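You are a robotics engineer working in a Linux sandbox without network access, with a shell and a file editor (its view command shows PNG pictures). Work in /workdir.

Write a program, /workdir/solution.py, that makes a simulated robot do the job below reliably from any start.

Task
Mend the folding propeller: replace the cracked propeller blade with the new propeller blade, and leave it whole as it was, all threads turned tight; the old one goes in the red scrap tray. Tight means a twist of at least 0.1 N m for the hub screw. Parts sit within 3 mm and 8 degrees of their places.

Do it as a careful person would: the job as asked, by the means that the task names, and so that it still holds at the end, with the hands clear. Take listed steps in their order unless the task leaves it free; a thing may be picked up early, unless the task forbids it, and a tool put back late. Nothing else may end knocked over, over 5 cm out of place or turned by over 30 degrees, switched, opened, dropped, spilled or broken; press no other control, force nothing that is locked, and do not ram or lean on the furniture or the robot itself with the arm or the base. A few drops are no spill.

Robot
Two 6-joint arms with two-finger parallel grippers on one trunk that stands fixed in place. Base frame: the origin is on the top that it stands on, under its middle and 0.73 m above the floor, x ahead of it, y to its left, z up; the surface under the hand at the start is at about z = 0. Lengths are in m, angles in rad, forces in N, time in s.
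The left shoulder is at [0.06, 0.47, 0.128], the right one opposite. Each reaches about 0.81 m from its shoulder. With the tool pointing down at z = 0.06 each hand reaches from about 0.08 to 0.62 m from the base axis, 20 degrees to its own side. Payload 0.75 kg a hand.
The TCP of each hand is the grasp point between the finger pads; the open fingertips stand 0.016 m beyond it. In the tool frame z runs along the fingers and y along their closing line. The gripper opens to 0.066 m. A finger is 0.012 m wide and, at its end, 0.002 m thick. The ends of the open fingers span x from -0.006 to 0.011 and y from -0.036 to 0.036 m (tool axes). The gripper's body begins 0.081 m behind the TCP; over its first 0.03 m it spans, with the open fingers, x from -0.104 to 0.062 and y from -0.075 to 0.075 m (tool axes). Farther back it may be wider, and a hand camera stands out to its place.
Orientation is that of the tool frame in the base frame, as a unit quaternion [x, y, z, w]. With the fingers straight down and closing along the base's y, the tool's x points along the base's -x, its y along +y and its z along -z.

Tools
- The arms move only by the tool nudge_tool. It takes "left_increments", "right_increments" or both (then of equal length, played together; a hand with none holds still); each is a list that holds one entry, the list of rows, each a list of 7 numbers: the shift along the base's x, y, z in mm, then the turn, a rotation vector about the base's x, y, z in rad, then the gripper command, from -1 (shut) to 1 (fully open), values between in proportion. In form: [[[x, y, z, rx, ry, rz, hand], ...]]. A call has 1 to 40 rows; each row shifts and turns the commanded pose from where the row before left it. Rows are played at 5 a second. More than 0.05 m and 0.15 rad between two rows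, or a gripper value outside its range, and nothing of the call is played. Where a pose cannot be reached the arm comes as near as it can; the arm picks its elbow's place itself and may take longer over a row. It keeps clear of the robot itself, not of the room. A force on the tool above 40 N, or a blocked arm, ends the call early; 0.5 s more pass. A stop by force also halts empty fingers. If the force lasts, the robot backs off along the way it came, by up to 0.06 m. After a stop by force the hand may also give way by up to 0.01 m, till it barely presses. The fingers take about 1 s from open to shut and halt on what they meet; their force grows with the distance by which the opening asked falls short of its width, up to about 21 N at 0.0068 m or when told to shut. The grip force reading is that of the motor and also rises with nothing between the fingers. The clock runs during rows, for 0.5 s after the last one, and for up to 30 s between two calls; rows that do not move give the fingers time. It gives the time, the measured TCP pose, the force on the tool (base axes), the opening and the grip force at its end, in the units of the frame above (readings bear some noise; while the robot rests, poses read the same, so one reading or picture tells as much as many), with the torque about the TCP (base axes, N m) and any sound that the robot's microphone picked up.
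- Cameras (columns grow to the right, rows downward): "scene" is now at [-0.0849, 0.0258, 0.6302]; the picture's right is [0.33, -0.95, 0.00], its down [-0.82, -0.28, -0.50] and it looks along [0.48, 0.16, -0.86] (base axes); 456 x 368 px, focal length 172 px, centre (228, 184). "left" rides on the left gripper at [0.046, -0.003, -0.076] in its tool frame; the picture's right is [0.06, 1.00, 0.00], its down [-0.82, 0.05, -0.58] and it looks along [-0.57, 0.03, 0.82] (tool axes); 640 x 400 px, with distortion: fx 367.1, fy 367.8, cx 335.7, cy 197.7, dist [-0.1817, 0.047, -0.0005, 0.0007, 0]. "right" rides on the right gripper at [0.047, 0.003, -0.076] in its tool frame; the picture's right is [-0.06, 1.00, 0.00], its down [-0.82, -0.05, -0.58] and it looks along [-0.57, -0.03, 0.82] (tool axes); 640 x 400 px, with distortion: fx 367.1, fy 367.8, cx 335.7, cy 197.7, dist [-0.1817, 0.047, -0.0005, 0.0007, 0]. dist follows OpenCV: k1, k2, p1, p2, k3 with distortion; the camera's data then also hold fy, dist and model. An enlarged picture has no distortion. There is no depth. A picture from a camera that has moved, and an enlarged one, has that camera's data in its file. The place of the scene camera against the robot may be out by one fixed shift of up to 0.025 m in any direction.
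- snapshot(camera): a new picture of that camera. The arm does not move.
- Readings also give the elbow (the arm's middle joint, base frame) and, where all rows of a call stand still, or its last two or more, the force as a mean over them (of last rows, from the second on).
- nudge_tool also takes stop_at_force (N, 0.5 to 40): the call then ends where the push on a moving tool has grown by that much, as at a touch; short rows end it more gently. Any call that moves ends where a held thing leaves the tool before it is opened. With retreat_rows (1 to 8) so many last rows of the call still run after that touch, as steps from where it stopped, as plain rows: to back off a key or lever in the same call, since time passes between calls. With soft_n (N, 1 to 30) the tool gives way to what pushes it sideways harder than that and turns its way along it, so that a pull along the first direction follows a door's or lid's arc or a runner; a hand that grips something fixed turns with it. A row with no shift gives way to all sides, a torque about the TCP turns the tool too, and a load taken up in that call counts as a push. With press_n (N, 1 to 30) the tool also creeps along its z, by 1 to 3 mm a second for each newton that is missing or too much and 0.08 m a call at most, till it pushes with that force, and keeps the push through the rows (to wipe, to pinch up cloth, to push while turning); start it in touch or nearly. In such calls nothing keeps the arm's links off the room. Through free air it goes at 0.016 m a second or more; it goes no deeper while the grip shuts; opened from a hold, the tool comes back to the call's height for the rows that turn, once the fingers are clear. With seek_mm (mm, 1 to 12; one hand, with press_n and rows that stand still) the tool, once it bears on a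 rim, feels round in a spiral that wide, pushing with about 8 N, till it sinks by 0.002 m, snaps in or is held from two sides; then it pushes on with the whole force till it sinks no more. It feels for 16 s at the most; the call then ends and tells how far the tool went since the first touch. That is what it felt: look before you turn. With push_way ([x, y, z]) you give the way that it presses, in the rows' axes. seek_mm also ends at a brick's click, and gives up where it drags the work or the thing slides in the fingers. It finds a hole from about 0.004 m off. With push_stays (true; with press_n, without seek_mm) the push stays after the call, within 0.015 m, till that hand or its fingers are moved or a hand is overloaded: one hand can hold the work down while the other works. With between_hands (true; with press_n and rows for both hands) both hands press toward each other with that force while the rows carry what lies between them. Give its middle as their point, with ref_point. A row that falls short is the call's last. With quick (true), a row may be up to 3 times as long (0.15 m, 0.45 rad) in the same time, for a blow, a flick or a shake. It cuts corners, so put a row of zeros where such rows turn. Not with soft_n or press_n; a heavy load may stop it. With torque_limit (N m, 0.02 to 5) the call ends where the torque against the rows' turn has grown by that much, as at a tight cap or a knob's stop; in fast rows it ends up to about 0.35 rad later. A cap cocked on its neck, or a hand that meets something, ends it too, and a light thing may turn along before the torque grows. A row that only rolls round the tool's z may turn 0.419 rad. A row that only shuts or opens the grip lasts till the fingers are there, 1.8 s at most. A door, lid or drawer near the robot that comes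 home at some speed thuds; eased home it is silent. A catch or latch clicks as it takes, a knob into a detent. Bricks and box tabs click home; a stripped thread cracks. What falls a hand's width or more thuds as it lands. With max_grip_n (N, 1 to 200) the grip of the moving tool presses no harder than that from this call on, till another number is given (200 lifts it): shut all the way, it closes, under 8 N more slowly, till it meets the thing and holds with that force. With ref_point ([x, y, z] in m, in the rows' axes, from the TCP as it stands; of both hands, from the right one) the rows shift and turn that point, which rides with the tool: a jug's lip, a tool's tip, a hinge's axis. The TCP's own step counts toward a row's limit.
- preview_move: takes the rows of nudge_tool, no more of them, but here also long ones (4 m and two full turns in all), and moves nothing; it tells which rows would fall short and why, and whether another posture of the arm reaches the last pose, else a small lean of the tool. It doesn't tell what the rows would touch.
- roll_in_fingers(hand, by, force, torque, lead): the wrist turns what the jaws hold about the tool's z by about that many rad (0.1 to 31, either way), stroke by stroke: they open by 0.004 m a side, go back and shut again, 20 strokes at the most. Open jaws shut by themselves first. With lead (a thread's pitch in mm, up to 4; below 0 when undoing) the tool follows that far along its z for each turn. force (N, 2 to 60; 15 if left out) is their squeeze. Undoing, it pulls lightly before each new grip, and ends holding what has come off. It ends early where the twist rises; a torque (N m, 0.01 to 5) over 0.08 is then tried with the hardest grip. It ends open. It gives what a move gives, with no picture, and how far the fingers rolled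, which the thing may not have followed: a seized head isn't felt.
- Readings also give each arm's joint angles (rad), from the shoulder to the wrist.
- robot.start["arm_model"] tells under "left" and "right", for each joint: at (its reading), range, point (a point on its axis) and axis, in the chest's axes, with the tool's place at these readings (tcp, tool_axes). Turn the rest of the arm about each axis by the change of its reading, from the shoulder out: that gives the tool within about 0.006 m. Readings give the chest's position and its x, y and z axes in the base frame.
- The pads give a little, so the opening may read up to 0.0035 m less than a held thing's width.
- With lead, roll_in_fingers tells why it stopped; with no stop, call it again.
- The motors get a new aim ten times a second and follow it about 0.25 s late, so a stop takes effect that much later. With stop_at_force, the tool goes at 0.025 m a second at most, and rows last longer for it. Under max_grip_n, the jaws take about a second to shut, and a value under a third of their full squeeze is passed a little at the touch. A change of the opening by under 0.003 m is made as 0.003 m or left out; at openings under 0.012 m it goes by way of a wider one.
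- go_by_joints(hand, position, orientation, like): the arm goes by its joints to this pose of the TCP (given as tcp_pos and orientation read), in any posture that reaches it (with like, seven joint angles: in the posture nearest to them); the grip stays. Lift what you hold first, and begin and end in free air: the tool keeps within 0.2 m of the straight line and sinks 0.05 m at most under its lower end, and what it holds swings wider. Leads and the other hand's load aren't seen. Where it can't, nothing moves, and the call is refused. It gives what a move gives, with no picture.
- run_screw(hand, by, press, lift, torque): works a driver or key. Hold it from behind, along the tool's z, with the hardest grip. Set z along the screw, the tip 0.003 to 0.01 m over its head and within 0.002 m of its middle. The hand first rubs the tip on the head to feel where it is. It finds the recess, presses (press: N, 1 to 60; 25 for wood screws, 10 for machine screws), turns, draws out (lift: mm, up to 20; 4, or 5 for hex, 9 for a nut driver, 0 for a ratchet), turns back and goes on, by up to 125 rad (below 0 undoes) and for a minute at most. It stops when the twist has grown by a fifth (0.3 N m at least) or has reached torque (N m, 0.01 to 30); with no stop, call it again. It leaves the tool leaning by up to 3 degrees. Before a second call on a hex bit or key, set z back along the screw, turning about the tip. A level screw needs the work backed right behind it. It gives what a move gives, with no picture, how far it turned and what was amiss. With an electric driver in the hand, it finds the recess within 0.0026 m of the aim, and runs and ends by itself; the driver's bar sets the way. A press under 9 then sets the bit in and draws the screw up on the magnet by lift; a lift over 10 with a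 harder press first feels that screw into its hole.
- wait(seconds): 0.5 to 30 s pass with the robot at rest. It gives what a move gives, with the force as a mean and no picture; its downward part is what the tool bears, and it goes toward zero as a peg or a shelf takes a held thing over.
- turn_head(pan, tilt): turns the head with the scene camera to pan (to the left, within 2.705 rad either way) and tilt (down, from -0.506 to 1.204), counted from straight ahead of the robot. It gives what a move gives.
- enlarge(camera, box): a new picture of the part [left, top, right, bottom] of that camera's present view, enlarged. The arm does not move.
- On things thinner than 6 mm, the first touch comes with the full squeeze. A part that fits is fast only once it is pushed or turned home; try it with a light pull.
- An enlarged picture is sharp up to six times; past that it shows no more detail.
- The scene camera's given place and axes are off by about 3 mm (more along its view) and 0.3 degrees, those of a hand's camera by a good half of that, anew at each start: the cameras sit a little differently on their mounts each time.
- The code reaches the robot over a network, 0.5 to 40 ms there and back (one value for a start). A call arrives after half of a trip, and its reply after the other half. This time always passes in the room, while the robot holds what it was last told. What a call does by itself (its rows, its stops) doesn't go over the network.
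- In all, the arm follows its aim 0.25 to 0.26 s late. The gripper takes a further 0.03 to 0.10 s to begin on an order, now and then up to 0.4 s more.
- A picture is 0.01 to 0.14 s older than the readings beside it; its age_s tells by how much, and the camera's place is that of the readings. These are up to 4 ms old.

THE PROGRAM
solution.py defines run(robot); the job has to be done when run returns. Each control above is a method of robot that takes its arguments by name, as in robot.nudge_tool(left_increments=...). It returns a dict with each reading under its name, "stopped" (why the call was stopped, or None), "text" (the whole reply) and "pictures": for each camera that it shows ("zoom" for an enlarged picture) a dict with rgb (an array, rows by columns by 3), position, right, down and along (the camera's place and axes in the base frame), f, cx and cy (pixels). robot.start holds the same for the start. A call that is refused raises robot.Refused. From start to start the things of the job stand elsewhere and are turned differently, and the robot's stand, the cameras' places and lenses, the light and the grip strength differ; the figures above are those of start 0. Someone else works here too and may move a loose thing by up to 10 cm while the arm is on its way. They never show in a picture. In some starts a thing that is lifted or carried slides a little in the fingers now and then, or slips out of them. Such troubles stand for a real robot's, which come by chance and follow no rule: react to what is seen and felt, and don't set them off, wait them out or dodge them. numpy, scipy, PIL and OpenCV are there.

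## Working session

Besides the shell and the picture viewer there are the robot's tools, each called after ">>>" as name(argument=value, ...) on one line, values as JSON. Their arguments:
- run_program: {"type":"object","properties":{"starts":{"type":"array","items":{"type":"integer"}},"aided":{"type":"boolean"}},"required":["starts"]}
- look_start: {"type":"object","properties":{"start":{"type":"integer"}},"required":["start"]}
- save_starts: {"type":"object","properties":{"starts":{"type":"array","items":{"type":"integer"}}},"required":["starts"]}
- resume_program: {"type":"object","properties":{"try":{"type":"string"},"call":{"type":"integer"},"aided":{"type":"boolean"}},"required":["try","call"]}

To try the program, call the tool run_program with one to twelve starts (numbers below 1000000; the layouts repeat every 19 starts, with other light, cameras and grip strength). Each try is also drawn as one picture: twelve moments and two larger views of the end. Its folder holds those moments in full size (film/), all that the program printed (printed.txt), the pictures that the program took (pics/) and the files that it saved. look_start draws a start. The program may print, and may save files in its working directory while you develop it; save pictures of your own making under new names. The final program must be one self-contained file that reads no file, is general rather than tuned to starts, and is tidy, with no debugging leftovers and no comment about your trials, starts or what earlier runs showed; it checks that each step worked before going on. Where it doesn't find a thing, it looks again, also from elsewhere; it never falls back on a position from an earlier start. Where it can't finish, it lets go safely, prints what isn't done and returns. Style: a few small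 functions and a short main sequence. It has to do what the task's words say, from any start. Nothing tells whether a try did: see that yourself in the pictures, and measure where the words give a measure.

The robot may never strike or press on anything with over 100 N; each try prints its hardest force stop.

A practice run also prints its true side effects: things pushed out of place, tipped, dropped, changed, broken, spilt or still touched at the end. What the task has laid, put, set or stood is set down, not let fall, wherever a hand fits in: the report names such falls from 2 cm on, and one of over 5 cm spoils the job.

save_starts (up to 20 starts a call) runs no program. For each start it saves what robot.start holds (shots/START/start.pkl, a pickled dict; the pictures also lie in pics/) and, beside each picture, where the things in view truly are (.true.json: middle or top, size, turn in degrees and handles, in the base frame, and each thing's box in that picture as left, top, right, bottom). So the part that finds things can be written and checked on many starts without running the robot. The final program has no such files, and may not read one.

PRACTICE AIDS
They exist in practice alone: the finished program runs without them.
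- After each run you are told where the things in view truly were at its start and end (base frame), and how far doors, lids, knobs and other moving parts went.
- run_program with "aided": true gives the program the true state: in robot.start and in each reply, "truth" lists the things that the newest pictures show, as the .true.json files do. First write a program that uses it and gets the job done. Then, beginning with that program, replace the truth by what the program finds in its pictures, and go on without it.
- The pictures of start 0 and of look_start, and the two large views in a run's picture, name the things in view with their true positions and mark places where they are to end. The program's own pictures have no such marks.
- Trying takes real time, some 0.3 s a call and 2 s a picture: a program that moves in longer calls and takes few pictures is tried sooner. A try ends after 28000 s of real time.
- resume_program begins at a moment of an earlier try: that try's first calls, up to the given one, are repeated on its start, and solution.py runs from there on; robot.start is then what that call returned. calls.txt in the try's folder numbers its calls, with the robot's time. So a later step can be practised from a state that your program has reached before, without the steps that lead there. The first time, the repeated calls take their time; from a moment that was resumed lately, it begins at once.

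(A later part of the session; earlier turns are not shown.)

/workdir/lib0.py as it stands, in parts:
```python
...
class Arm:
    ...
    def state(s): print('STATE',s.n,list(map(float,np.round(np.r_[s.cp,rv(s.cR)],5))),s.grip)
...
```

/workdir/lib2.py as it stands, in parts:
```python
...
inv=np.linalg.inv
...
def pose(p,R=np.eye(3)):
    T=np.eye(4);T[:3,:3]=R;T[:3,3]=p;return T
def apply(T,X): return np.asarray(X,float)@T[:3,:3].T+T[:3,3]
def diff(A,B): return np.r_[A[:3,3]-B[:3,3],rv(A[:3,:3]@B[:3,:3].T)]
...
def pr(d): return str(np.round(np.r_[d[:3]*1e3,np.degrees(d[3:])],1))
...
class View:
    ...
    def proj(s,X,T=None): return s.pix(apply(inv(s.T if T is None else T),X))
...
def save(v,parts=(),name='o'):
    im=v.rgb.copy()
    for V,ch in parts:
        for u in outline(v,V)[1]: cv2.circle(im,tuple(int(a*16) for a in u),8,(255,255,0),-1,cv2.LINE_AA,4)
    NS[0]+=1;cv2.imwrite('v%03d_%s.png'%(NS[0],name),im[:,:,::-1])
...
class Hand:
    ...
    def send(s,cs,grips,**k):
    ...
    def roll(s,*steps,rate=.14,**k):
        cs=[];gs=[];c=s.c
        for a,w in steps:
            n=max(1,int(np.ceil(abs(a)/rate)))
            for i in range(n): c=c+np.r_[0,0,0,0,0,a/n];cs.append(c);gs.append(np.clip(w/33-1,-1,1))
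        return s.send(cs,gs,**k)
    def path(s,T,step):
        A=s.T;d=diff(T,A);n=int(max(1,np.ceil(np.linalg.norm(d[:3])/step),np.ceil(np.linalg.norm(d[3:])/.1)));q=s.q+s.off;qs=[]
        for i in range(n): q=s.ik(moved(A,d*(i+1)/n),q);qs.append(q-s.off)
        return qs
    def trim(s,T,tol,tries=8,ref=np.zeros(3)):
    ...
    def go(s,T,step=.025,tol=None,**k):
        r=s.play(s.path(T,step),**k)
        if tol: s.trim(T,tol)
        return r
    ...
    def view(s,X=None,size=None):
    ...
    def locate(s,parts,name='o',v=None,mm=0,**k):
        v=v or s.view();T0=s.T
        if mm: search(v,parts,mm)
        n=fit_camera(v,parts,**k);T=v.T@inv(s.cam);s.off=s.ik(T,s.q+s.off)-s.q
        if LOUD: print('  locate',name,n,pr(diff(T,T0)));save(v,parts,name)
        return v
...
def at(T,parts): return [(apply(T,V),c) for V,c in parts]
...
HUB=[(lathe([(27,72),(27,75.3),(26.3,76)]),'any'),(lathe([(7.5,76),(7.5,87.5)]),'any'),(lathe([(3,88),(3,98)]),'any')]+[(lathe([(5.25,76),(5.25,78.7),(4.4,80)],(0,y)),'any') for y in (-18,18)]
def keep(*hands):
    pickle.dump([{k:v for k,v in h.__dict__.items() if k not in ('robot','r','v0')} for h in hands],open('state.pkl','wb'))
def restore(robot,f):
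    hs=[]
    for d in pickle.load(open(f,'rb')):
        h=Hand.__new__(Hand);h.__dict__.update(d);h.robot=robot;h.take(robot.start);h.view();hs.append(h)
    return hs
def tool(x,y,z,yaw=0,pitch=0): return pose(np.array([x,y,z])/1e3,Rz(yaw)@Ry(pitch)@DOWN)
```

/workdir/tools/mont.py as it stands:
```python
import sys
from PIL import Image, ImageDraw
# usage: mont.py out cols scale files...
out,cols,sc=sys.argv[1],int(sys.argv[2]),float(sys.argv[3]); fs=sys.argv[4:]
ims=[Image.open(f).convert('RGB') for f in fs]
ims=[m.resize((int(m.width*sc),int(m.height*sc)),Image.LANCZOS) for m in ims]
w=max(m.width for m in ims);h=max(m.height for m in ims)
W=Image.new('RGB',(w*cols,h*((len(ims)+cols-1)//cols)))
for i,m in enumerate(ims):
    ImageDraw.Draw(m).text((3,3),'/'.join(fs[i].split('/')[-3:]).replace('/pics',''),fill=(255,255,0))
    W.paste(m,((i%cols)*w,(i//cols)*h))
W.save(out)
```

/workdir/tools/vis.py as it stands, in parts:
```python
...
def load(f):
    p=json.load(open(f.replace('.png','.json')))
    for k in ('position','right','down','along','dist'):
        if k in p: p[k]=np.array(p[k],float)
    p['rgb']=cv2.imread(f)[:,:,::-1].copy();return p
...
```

>>> resume_program(try="runs/026_start0", call=187, aided=true)

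```text
start 0: the program ran to its end; ended at 161 s after 32 calls; force stops 0; side effects: pr driver is still touched; picture: runs/039_start0/film.png
truly, at the start (base frame, m): propeller blade middle [0.305, 0.096, 0.067], turned 90.0 degrees; propeller blade middle [0.125, 0.093, 0.005], turned -66.0 degrees; hub plate middle [0.305, 0.0, 0.08], turned -90.0 degrees; spinner cap middle [0.305, 0.0, 0.094], turned -90.0 degrees; cracked propeller blade middle [0.305, -0.096, 0.067], turned -90.0 degrees; scrap top [0.42, 0.22, 0.004], turned -90.0 degrees; red scrap tray middle [0.42, 0.22, 0.011], turned -90.0 degrees; screw block middle [0.43, 0.017, 0.004], turned -120.0 degrees; propeller leaflet middle [0.589, 0.02, 0.133], turned -89.0 degrees; cross screwdriver middle [0.115, -0.178, 0.015], turned 106.0 degrees; gimbal yoke middle [0.57, -0.33, 0.033], turned -92.0 degrees; camera lens middle [0.41, 0.455, 0.015], turned -90.0 degrees; lens cap middle [0.225, 0.455, 0.006], turned -90.0 degrees
truly, at the end (base frame, m): propeller blade middle [0.305, 0.096, 0.067], turned 90.0 degrees; propeller blade middle [0.125, 0.093, 0.005], turned -66.0 degrees; hub plate middle [0.305, 0.0, 0.08], turned -90.0 degrees; hub screw middle [0.305, 0.018, 0.073], turned -90.0 degrees; hub screw middle [0.305, -0.018, 0.073], turned -90.0 degrees; spinner cap middle [0.2, -0.109, 0.018], turned -89.0 degrees; cracked propeller blade middle [0.305, -0.096, 0.067], turned -90.0 degrees; scrap top [0.42, 0.22, 0.004], turned -90.0 degrees; cross screwdriver middle [0.306, -0.012, 0.193], turned 86.0 degrees; screw block middle [0.43, 0.017, 0.004], turned -120.0 degrees; lens cap middle [0.225, 0.455, 0.006], turned -90.0 degrees; propeller leaflet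 middle [0.589, 0.02, 0.133], turned -89.0 degrees; red scrap tray middle [0.42, 0.22, 0.011], turned -90.0 degrees; camera lens middle [0.41, 0.455, 0.015], turned -90.0 degrees; large silver thumb nut middle [0.225, 0.53, 0.007], turned -90.0 degrees; survey camera middle [0.41, 0.565, 0.022], turned -90.0 degrees
at r t134 [ 2.5  0.   0.1 -0.2  0.2 -0.5] F [3.3 0.1 5.4] M [-0.1   0.24  0.14] gap 0.066 0.0  
shut r t138 [ 1.6  0.9  0.1  0.3  0.1 -0.1] F [ 4.5 -1.9  6.9] M [ 0.01 -0.34 -0.09] gap 0.0299 21.0  
   T cross screwdriver [0.106, -0.18, 0.208] [0.204, 0.034, 0.031] yaw 113.0 tilt 3 [0.19, 0.226]
over r t147 [ 0.1  0.4 13.7 -0.2  0.2 -0.4] F [0.9 1.6 3.3] M [0.   0.28 0.07] gap 0.0299 21.0  
   T cross screwdriver [0.155, -0.193, 0.103] [0.204, 0.034, 0.031] yaw 64.0 tilt 89 [0.0, 0.206]
down r t148 [ 0.5  0.3 12.4 -0.1  0.5 -0.7] F [3.7 1.9 8.7] M [-0.12  0.02  0.06] gap 0.0299 21.0  
   T cross screwdriver [0.156, -0.193, 0.102] [0.204, 0.034, 0.031] yaw 68.0 tilt 90 [-0.001, 0.205]
piv r t155 [-5.  -1.6 13.3  2.   0.7 -2.7] F [0.9 6.8 8.7] M [-0.17  0.46  0.  ] gap 0.0283 20.5  
   T cross screwdriver [0.152, -0.195, 0.102] [0.204, 0.034, 0.031] yaw 43.0 tilt 88 [-0.001, 0.205]
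   T cross screwdriver [0.152, -0.198, 0.154] [0.204, 0.034, 0.031] yaw 33.0 tilt 88 [0.05, 0.257]
s r t157 [ 168.  -172.2  253.6   -0.9    0.6   -0.2] F [-3.1 -8.3 -8.5] M [ 0.34 -0.02  0.  ] gap 0.0283 21.3  
over r t161 [ 0.4  1.7 -0.6  0.6 -0.1  0.3] F [ 9.  16.6  4. ] M [-0.07  0.12  0.02] gap 0.0283 21.2  
over r t161 [ 3.7  5.4  2.1  0.6 -0.   0.2] F [ 9.  16.6  4. ] M [-0.07  0.12  0.02] gap 0.0283 21.2  
   T cross screwdriver [0.306, -0.012, 0.193] [0.204, 0.034, 0.031] yaw 86.0 tilt 87 [0.09, 0.297]
```

```bash
cd /workdir; python3 tools/mont.py /tmp/m.png 2 1 runs/039_start0/v00{1,5,6,7}_o.png; tail -1 runs/039_start0/calls.txt
```

```text
219 161.5 s snapshot
```

View /tmp/m.png

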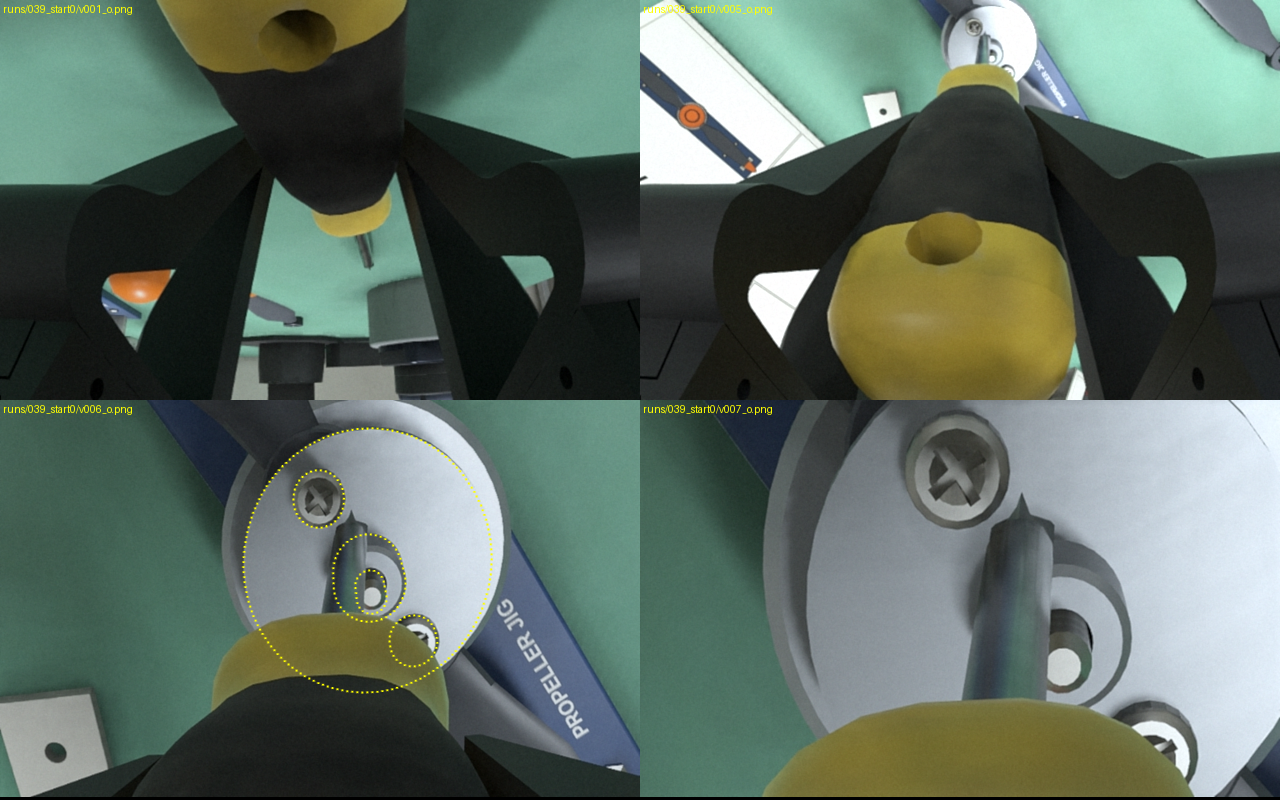

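```bash
cd /workdir; cat > e.py <<'E'
KP=np.array([43,265,227,10,37,10.])
def run(robot):
    L,R=restore(robot,'/workdir/runs/039_start0/state.pkl')
    def yaw(): 
        t=robot.snapshot(camera='right')['truth'];return [a['yaw'] for a in t if a['name']=='hub screw'],[(a['centre'],a['tilt']) for a in t if 'driver' in a['name']]
    aim=np.array([0,0,.136])
    v=R.view(apply(R.T,aim),30);C=inv(R.T)@v.T
    d=C[:3,:3]@np.r_[(np.array((383,113))-v.c)/v.f,1];tip=C[:3,3]+d*(.147-C[2,3])/d[2];print(tip)
    H=pose([.305,0,0]);M=at(H,HUB)
    def S(z): return H@tool(0,-18,z,1.)@pose(-tip)
    def tp(): return (apply(inv(H)@R.T,tip)*1e3).round(1)
    def look():
        T0=R.T;v=R.locate(M,v=R.view(apply(R.T,aim),60),mm=10,reaches=(6,4,3,2),sig=(.004,.002));save(v,M);print('look',pr(diff(R.T,T0)),'tip',tp())
    for z in (88,84):
        T=S(z);R.go(T);R.trim(T,1,ref=tip,tries=4);look()
    R.trim(T,1,ref=tip,tries=4);look();R.tip=tip;keep(L,R);print('t',R.r['time_s'])
    for i in range(8):
        R.send([R.c+[0,-.005,0,0,0,0]],[R.grip]);print(tp(),((R.c-R.q)*1e3).round(0),R.F,yaw()[1])
        if R.c[1]-R.q[1]<-.024: break
    look()
    for i in range(20):
        R.roll((.12,0),rate=.04);print(i,'J6 %.3f lag %.0f Mz %.2f'%(R.j[5],(R.c[5]-R.j[5])*1e3,R.M@R.read[:3,2]),R.gap,tp(),*yaw())
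        if R.c[5]-R.j[5]>.035 or R.gap<.02: break
    look()
E
cat lib2.py e.py > solution.py
```

```text
(no output)
```

>>> resume_program(try="runs/039_start0", call=219, aided=true)

```text
start 0: the program ran to its end; ended at 199 s after 64 calls; force stops 0; side effects: pr driver is still touched; picture: runs/040_start0/film.png
truly, at the start (base frame, m): propeller blade middle [0.305, 0.096, 0.067], turned 90.0 degrees; propeller blade middle [0.125, 0.093, 0.005], turned -66.0 degrees; hub plate middle [0.305, 0.0, 0.08], turned -90.0 degrees; spinner cap middle [0.305, 0.0, 0.094], turned -90.0 degrees; cracked propeller blade middle [0.305, -0.096, 0.067], turned -90.0 degrees; scrap top [0.42, 0.22, 0.004], turned -90.0 degrees; red scrap tray middle [0.42, 0.22, 0.011], turned -90.0 degrees; screw block middle [0.43, 0.017, 0.004], turned -120.0 degrees; propeller leaflet middle [0.589, 0.02, 0.133], turned -89.0 degrees; cross screwdriver middle [0.115, -0.178, 0.015], turned 106.0 degrees; gimbal yoke middle [0.57, -0.33, 0.033], turned -92.0 degrees; camera lens middle [0.41, 0.455, 0.015], turned -90.0 degrees; lens cap middle [0.225, 0.455, 0.006], turned -90.0 degrees
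truly, at the end (base frame, m): propeller blade middle [0.305, 0.096, 0.067], turned 90.0 degrees; propeller blade middle [0.125, 0.093, 0.005], turned -66.0 degrees; hub plate middle [0.305, 0.0, 0.08], turned -90.0 degrees; hub screw middle [0.305, 0.018, 0.073], turned -90.0 degrees; hub screw middle [0.305, -0.018, 0.073], turned -90.0 degrees; spinner cap middle [0.2, -0.109, 0.018], turned -89.0 degrees; cracked propeller blade middle [0.305, -0.096, 0.067], turned -90.0 degrees; scrap top [0.42, 0.22, 0.004], turned -90.0 degrees; cross screwdriver middle [0.311, -0.019, 0.193], turned -16.0 degrees; screw block middle [0.43, 0.017, 0.004], turned -120.0 degrees; lens cap middle [0.225, 0.455, 0.006], turned -90.0 degrees; propeller leaflet middle [0.589, 0.02, 0.133], turned -89.0 degrees; red scrap tray middle [0.42, 0.22, 0.011], turned -90.0 degrees; camera lens middle [0.41, 0.455, 0.015], turned -90.0 degrees; large silver thumb nut middle [0.225, 0.53, 0.007], turned -90.0 degrees; survey camera middle [0.41, 0.565, 0.022], turned -90.0 degrees
[0.0062 0.006  0.147 ]
look [ 0.3 -0.7 -0.1  0.   0.1  0. ] tip [  0.1 -19.3  84.2]
look [ 0.5  0.8 -0.3  0.   0.   0. ] tip [  0.6 -15.9  85.3]
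look [0.6 0.4 0.3 0.  0.1 0. ] tip [  0.2 -16.7  90.3]
t 173.2
[ -0.7 -16.3  89.5] [  0. -43.   8.  -0.  -9.  -3.] [13.7 28.4 10.9] [([0.31, -0.016, 0.191], 86)]
look [ 0.6  0.2 -0.3  0.1  0.2  0.1] tip [ -0.5 -16.   89.2]
0 J6 0.188 lag 6 Mz -0.06 0.0283 [ -1.1 -15.8  88.8] [-90.0, -90.0] [([0.31, -0.016, 0.19], 86)]
1 J6 0.309 lag 5 Mz -0.04 0.0283 [ -1.2 -15.4  89.8] [-90.0, -90.0] [([0.31, -0.017, 0.192], 86)]
2 J6 0.431 lag 3 Mz -0.04 0.0283 [ -1.1 -14.   91.1] [-90.0, -90.0] [([0.31, -0.016, 0.193], 86)]
3 J6 0.552 lag 2 Mz -0.05 0.0283 [ -0.9 -12.5  89.1] [-90.0, -90.0] [([0.311, -0.016, 0.191], 86)]
4 J6 0.670 lag 4 Mz -0.02 0.0283 [ -0.1 -12.7  91.6] [-90.0, -90.0] [([0.311, -0.017, 0.193], 86)]
5 J6 0.791 lag 3 Mz -0.02 0.0283 [ -0.2 -11.   93.4] [-90.0, -90.0] [([0.311, -0.017, 0.195], 86)]
6 J6 0.909 lag 5 Mz -0.02 0.0283 [-0.6 -9.6 91.3] [-90.0, -90.0] [([0.31, -0.017, 0.193], 87)]
7 J6 1.028 lag 6 Mz 0.02 0.0283 [ 0.5 -8.9 89.7] [-90.0, -90.0] [([0.311, -0.017, 0.191], 87)]
8 J6 1.150 lag 4 Mz -0.02 0.0283 [ 1.9 -8.3 93.8] [-90.0, -90.0] [([0.311, -0.017, 0.195], 87)]
9 J6 1.269 lag 5 Mz -0.04 0.0283 [ 3.  -8.6 92.2] [-90.0, -90.0] [([0.312, -0.018, 0.194], 87)]
10 J6 1.389 lag 5 Mz -0.03 0.0283 [ 3.  -7.5 92. ] [-90.0, -90.0] [([0.311, -0.018, 0.193], 87)]
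11 J6 1.506 lag 8 Mz -0.06 0.0283 [ 4.2 -7.3 93.1] [-90.0, -90.0] [([0.312, -0.018, 0.195], 87)]
12 J6 1.625 lag 9 Mz -0.03 0.0283 [ 4.9 -6.5 95.9] [-90.0, -90.0] [([0.311, -0.018, 0.197], 88)]
13 J6 1.749 lag 5 Mz -0.05 0.0283 [ 5.7 -5.6 92.8] [-90.0, -90.0] [([0.311, -0.018, 0.194], 88)]
14 J6 1.871 lag 3 Mz -0.02 0.0283 [ 7.6 -6.  93. ] [-90.0, -90.0] [([0.312, -0.018, 0.194], 88)]
15 J6 1.993 lag 1 Mz -0.02 0.0283 [ 8.7 -6.8 93.8] [-90.0, -90.0] [([0.312, -0.019, 0.195], 88)]
16 J6 2.107 lag 7 Mz -0.00 0.0283 [ 9.1 -6.8 94.2] [-90.0, -90.0] [([0.312, -0.019, 0.195], 89)]
17 J6 2.225 lag 9 Mz -0.02 0.0283 [ 9.8 -6.6 95.7] [-90.0, -90.0] [([0.311, -0.019, 0.197], 89)]
18 J6 2.349 lag 5 Mz -0.01 0.0283 [11.7 -5.5 93.1] [-90.0, -90.0] [([0.312, -0.018, 0.194], 89)]
19 J6 2.471 lag 3 Mz -0.02 0.0283 [11.5 -7.4 91.7] [-90.0, -90.0] [([0.311, -0.019, 0.193], 89)]
look [ 0.  -2.9  1.5 -0.1 -0.1 -0.1] tip [ 11.9 -10.5  93.2]
```

```bash
cd /workdir
sed -n '/^def run/,$p' runs/008_start0/solution.py | cut -c1-260; cut -c1-170 runs/008_start0/printed.txt | head -30
```

```text
def run(robot):
    L,R=restore(robot,'/workdir/runs/007_start0/state.pkl')
    H=pose([.305,0,0])
    R.go(tool(200,-100,140))
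    T=tool(200,-100,45);R.go(T,tol=1);R.view()
    for z in (38,34,31,28): T=tool(200,-100,z);R.go(T,step=.002);R.show('down',T)
    R.jaw(50);R.go(tool(200,-100,140));truth(robot,'spinner')
    R.jaw(66)
    for x,y,z,yaw,pit in ((-25,0,150,0,0),(0,0,115,0,0),(-40,0,120,0,-.5),(0,-20,125,1.57,0)):
        T=H@tool(x,y,z,yaw,pit);R.go(T,tol=1);v=R.locate(at(H,BASE));z=R.view(apply(H,[0,0,.075]),50);save(z)
        pickle.dump((v.T@inv(v.T0)),open('T%d.pkl'%NS[0],'wb'))
    keep(L,R)
down r t63 [ 0.3  1.2 -0.8 -0.5  0.1  0.1] F [0.1 1.1 5.7] M [-0.39  0.01  0.06] gap 0.0276 21.0  
down r t64 [-0.5  0.2 -0.7 -0.  -0.   0. ] F [ 2.  11.2  0.4] M [-0.46  0.04 -0.03] gap 0.0276 21.0  
down r t65 [-0.3  0.2  1.7  0.3 -0.   0. ] F [-0.4  2.2 17.2] M [-0.64  0.12 -0.04] gap 0.0276 20.7  
down r t66 [-0.2  0.1  2.6  0.4 -0.1 -0.2] F [-3.3 -7.7 20.2] M [-0.28  0.19 -0.07] gap 0.0276 21.1  
   T spinner cap [0.2, -0.109, 0.018] [0.055, 0.055, 0.035] yaw -89.0 tilt 0 [0.0, 0.035]
  locate o (167, 184) [ 0.1 -0.1 -0.1 -0.  -0.  -0. ]
  locate o (92, 104) [-0.1 -0.3 -0.7  0.1  0.   0. ]
  locate o (126, 156) [ 0.1  0.4  0.6  0.  -0.   0. ]
  locate o (117, 130) [-1.6  0.5 -0.2 -0.   0.1 -0. ]
```

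```bash
cd /workdir
ls shots/0/pics; python3 tools/mont.py /tmp/m.png 3 .93 shots/{3,9,12,5,17,4}/pics/*scene.png
```

```text
000_left.json
000_left.png
000_left.true.json
000_right.json
000_right.png
000_right.true.json
000_scene.json
000_scene.png
000_scene.true.json
```

View /tmp/m.png

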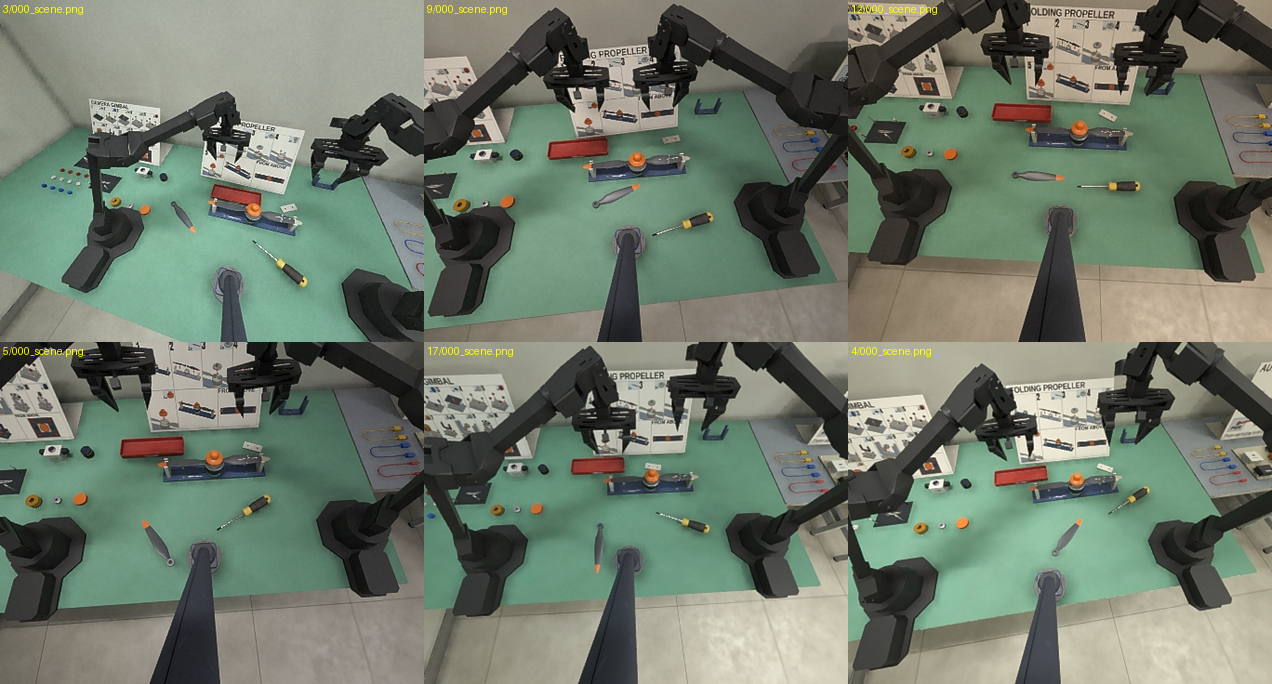

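```bash
cd /workdir; cat > /tmp/c.py <<'E'
import sys,json,glob,pickle,numpy as np,cv2
sys.path.insert(0,'/workdir');from lib2 import *
lay=pickle.load(open('layouts.pkl','rb'));S={k:[] for k in('mat','orange','red','yellow','blue')}
for i in range(19):
    st=pickle.load(open(f'shots/{i}/start.pkl','rb'));rgb=st['pictures']['scene']['rgb'].astype(np.float32)
    r,g,b=rgb.transpose(2,0,1);t=r+g+b+1;v=View(st['pictures']['scene'])
    def win(x,y,z,h):
        u=v.proj(np.array([x,y,z])).astype(int);return rgb[u[1]-h:u[1]+h,u[0]-h:u[0]+h].reshape(-1,3)
    def top(p,f,n): return p[np.argsort(-f(*(p/(p.sum(1,keepdims=True)+20)).T))[:n]].mean(0)
    L=lay[i];hub=L.get('hub',(.255,-.05))
    S['mat'].append(np.median(win(.2,-.05,0,30),0))
    S['orange'].append(top(win(*hub,.09,14),lambda r,g,b:r-b,60))
    S['red'].append(top(win(*L['tray'][:2],.01,14),lambda r,g,b:r-g,150))
    S['yellow'].append(top(win(*L['drv'][:2],.015,14),lambda r,g,b:np.minimum(r,g)-b,15))
    S['blue'].append(top(win(hub[0]-.02,hub[1]+.08,0,14),lambda r,g,b:b-g,40))
for k,a in S.items():
    a=np.array(a);c=a/a.sum(1,keepdims=True);print(k,'sum',a.sum(1).min().round(),a.sum(1).max().round(),'chroma',c.min(0).round(2),c.max(0).round(2))
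E
python3 /tmp/c.py; python3 - <<'E'
import cv2,numpy as np
a=cv2.imread('/workdir/shots/1/pics/000_right.png');b=cv2.imread('/workdir/shots/1/pics/000_left.png')
g=lambda x:(255*(x/255.)**.55).astype(np.uint8)
cv2.imwrite('/tmp/m.png',np.hstack([g(a),g(b)]))
E
```

```text
mat sum 354.0 518.0 chroma [0.26 0.37 0.31] [0.31 0.4  0.36]
orange sum 217.0 409.0 chroma [0.53 0.26 0.09] [0.65 0.33 0.15]
red sum 177.0 322.0 chroma [0.56 0.19 0.15] [0.66 0.23 0.21]
yellow sum 185.0 583.0 chroma [0.4  0.38 0.15] [0.46 0.4  0.22]
blue sum 151.0 239.0 chroma [0.23 0.31 0.39] [0.28 0.32 0.46]
```

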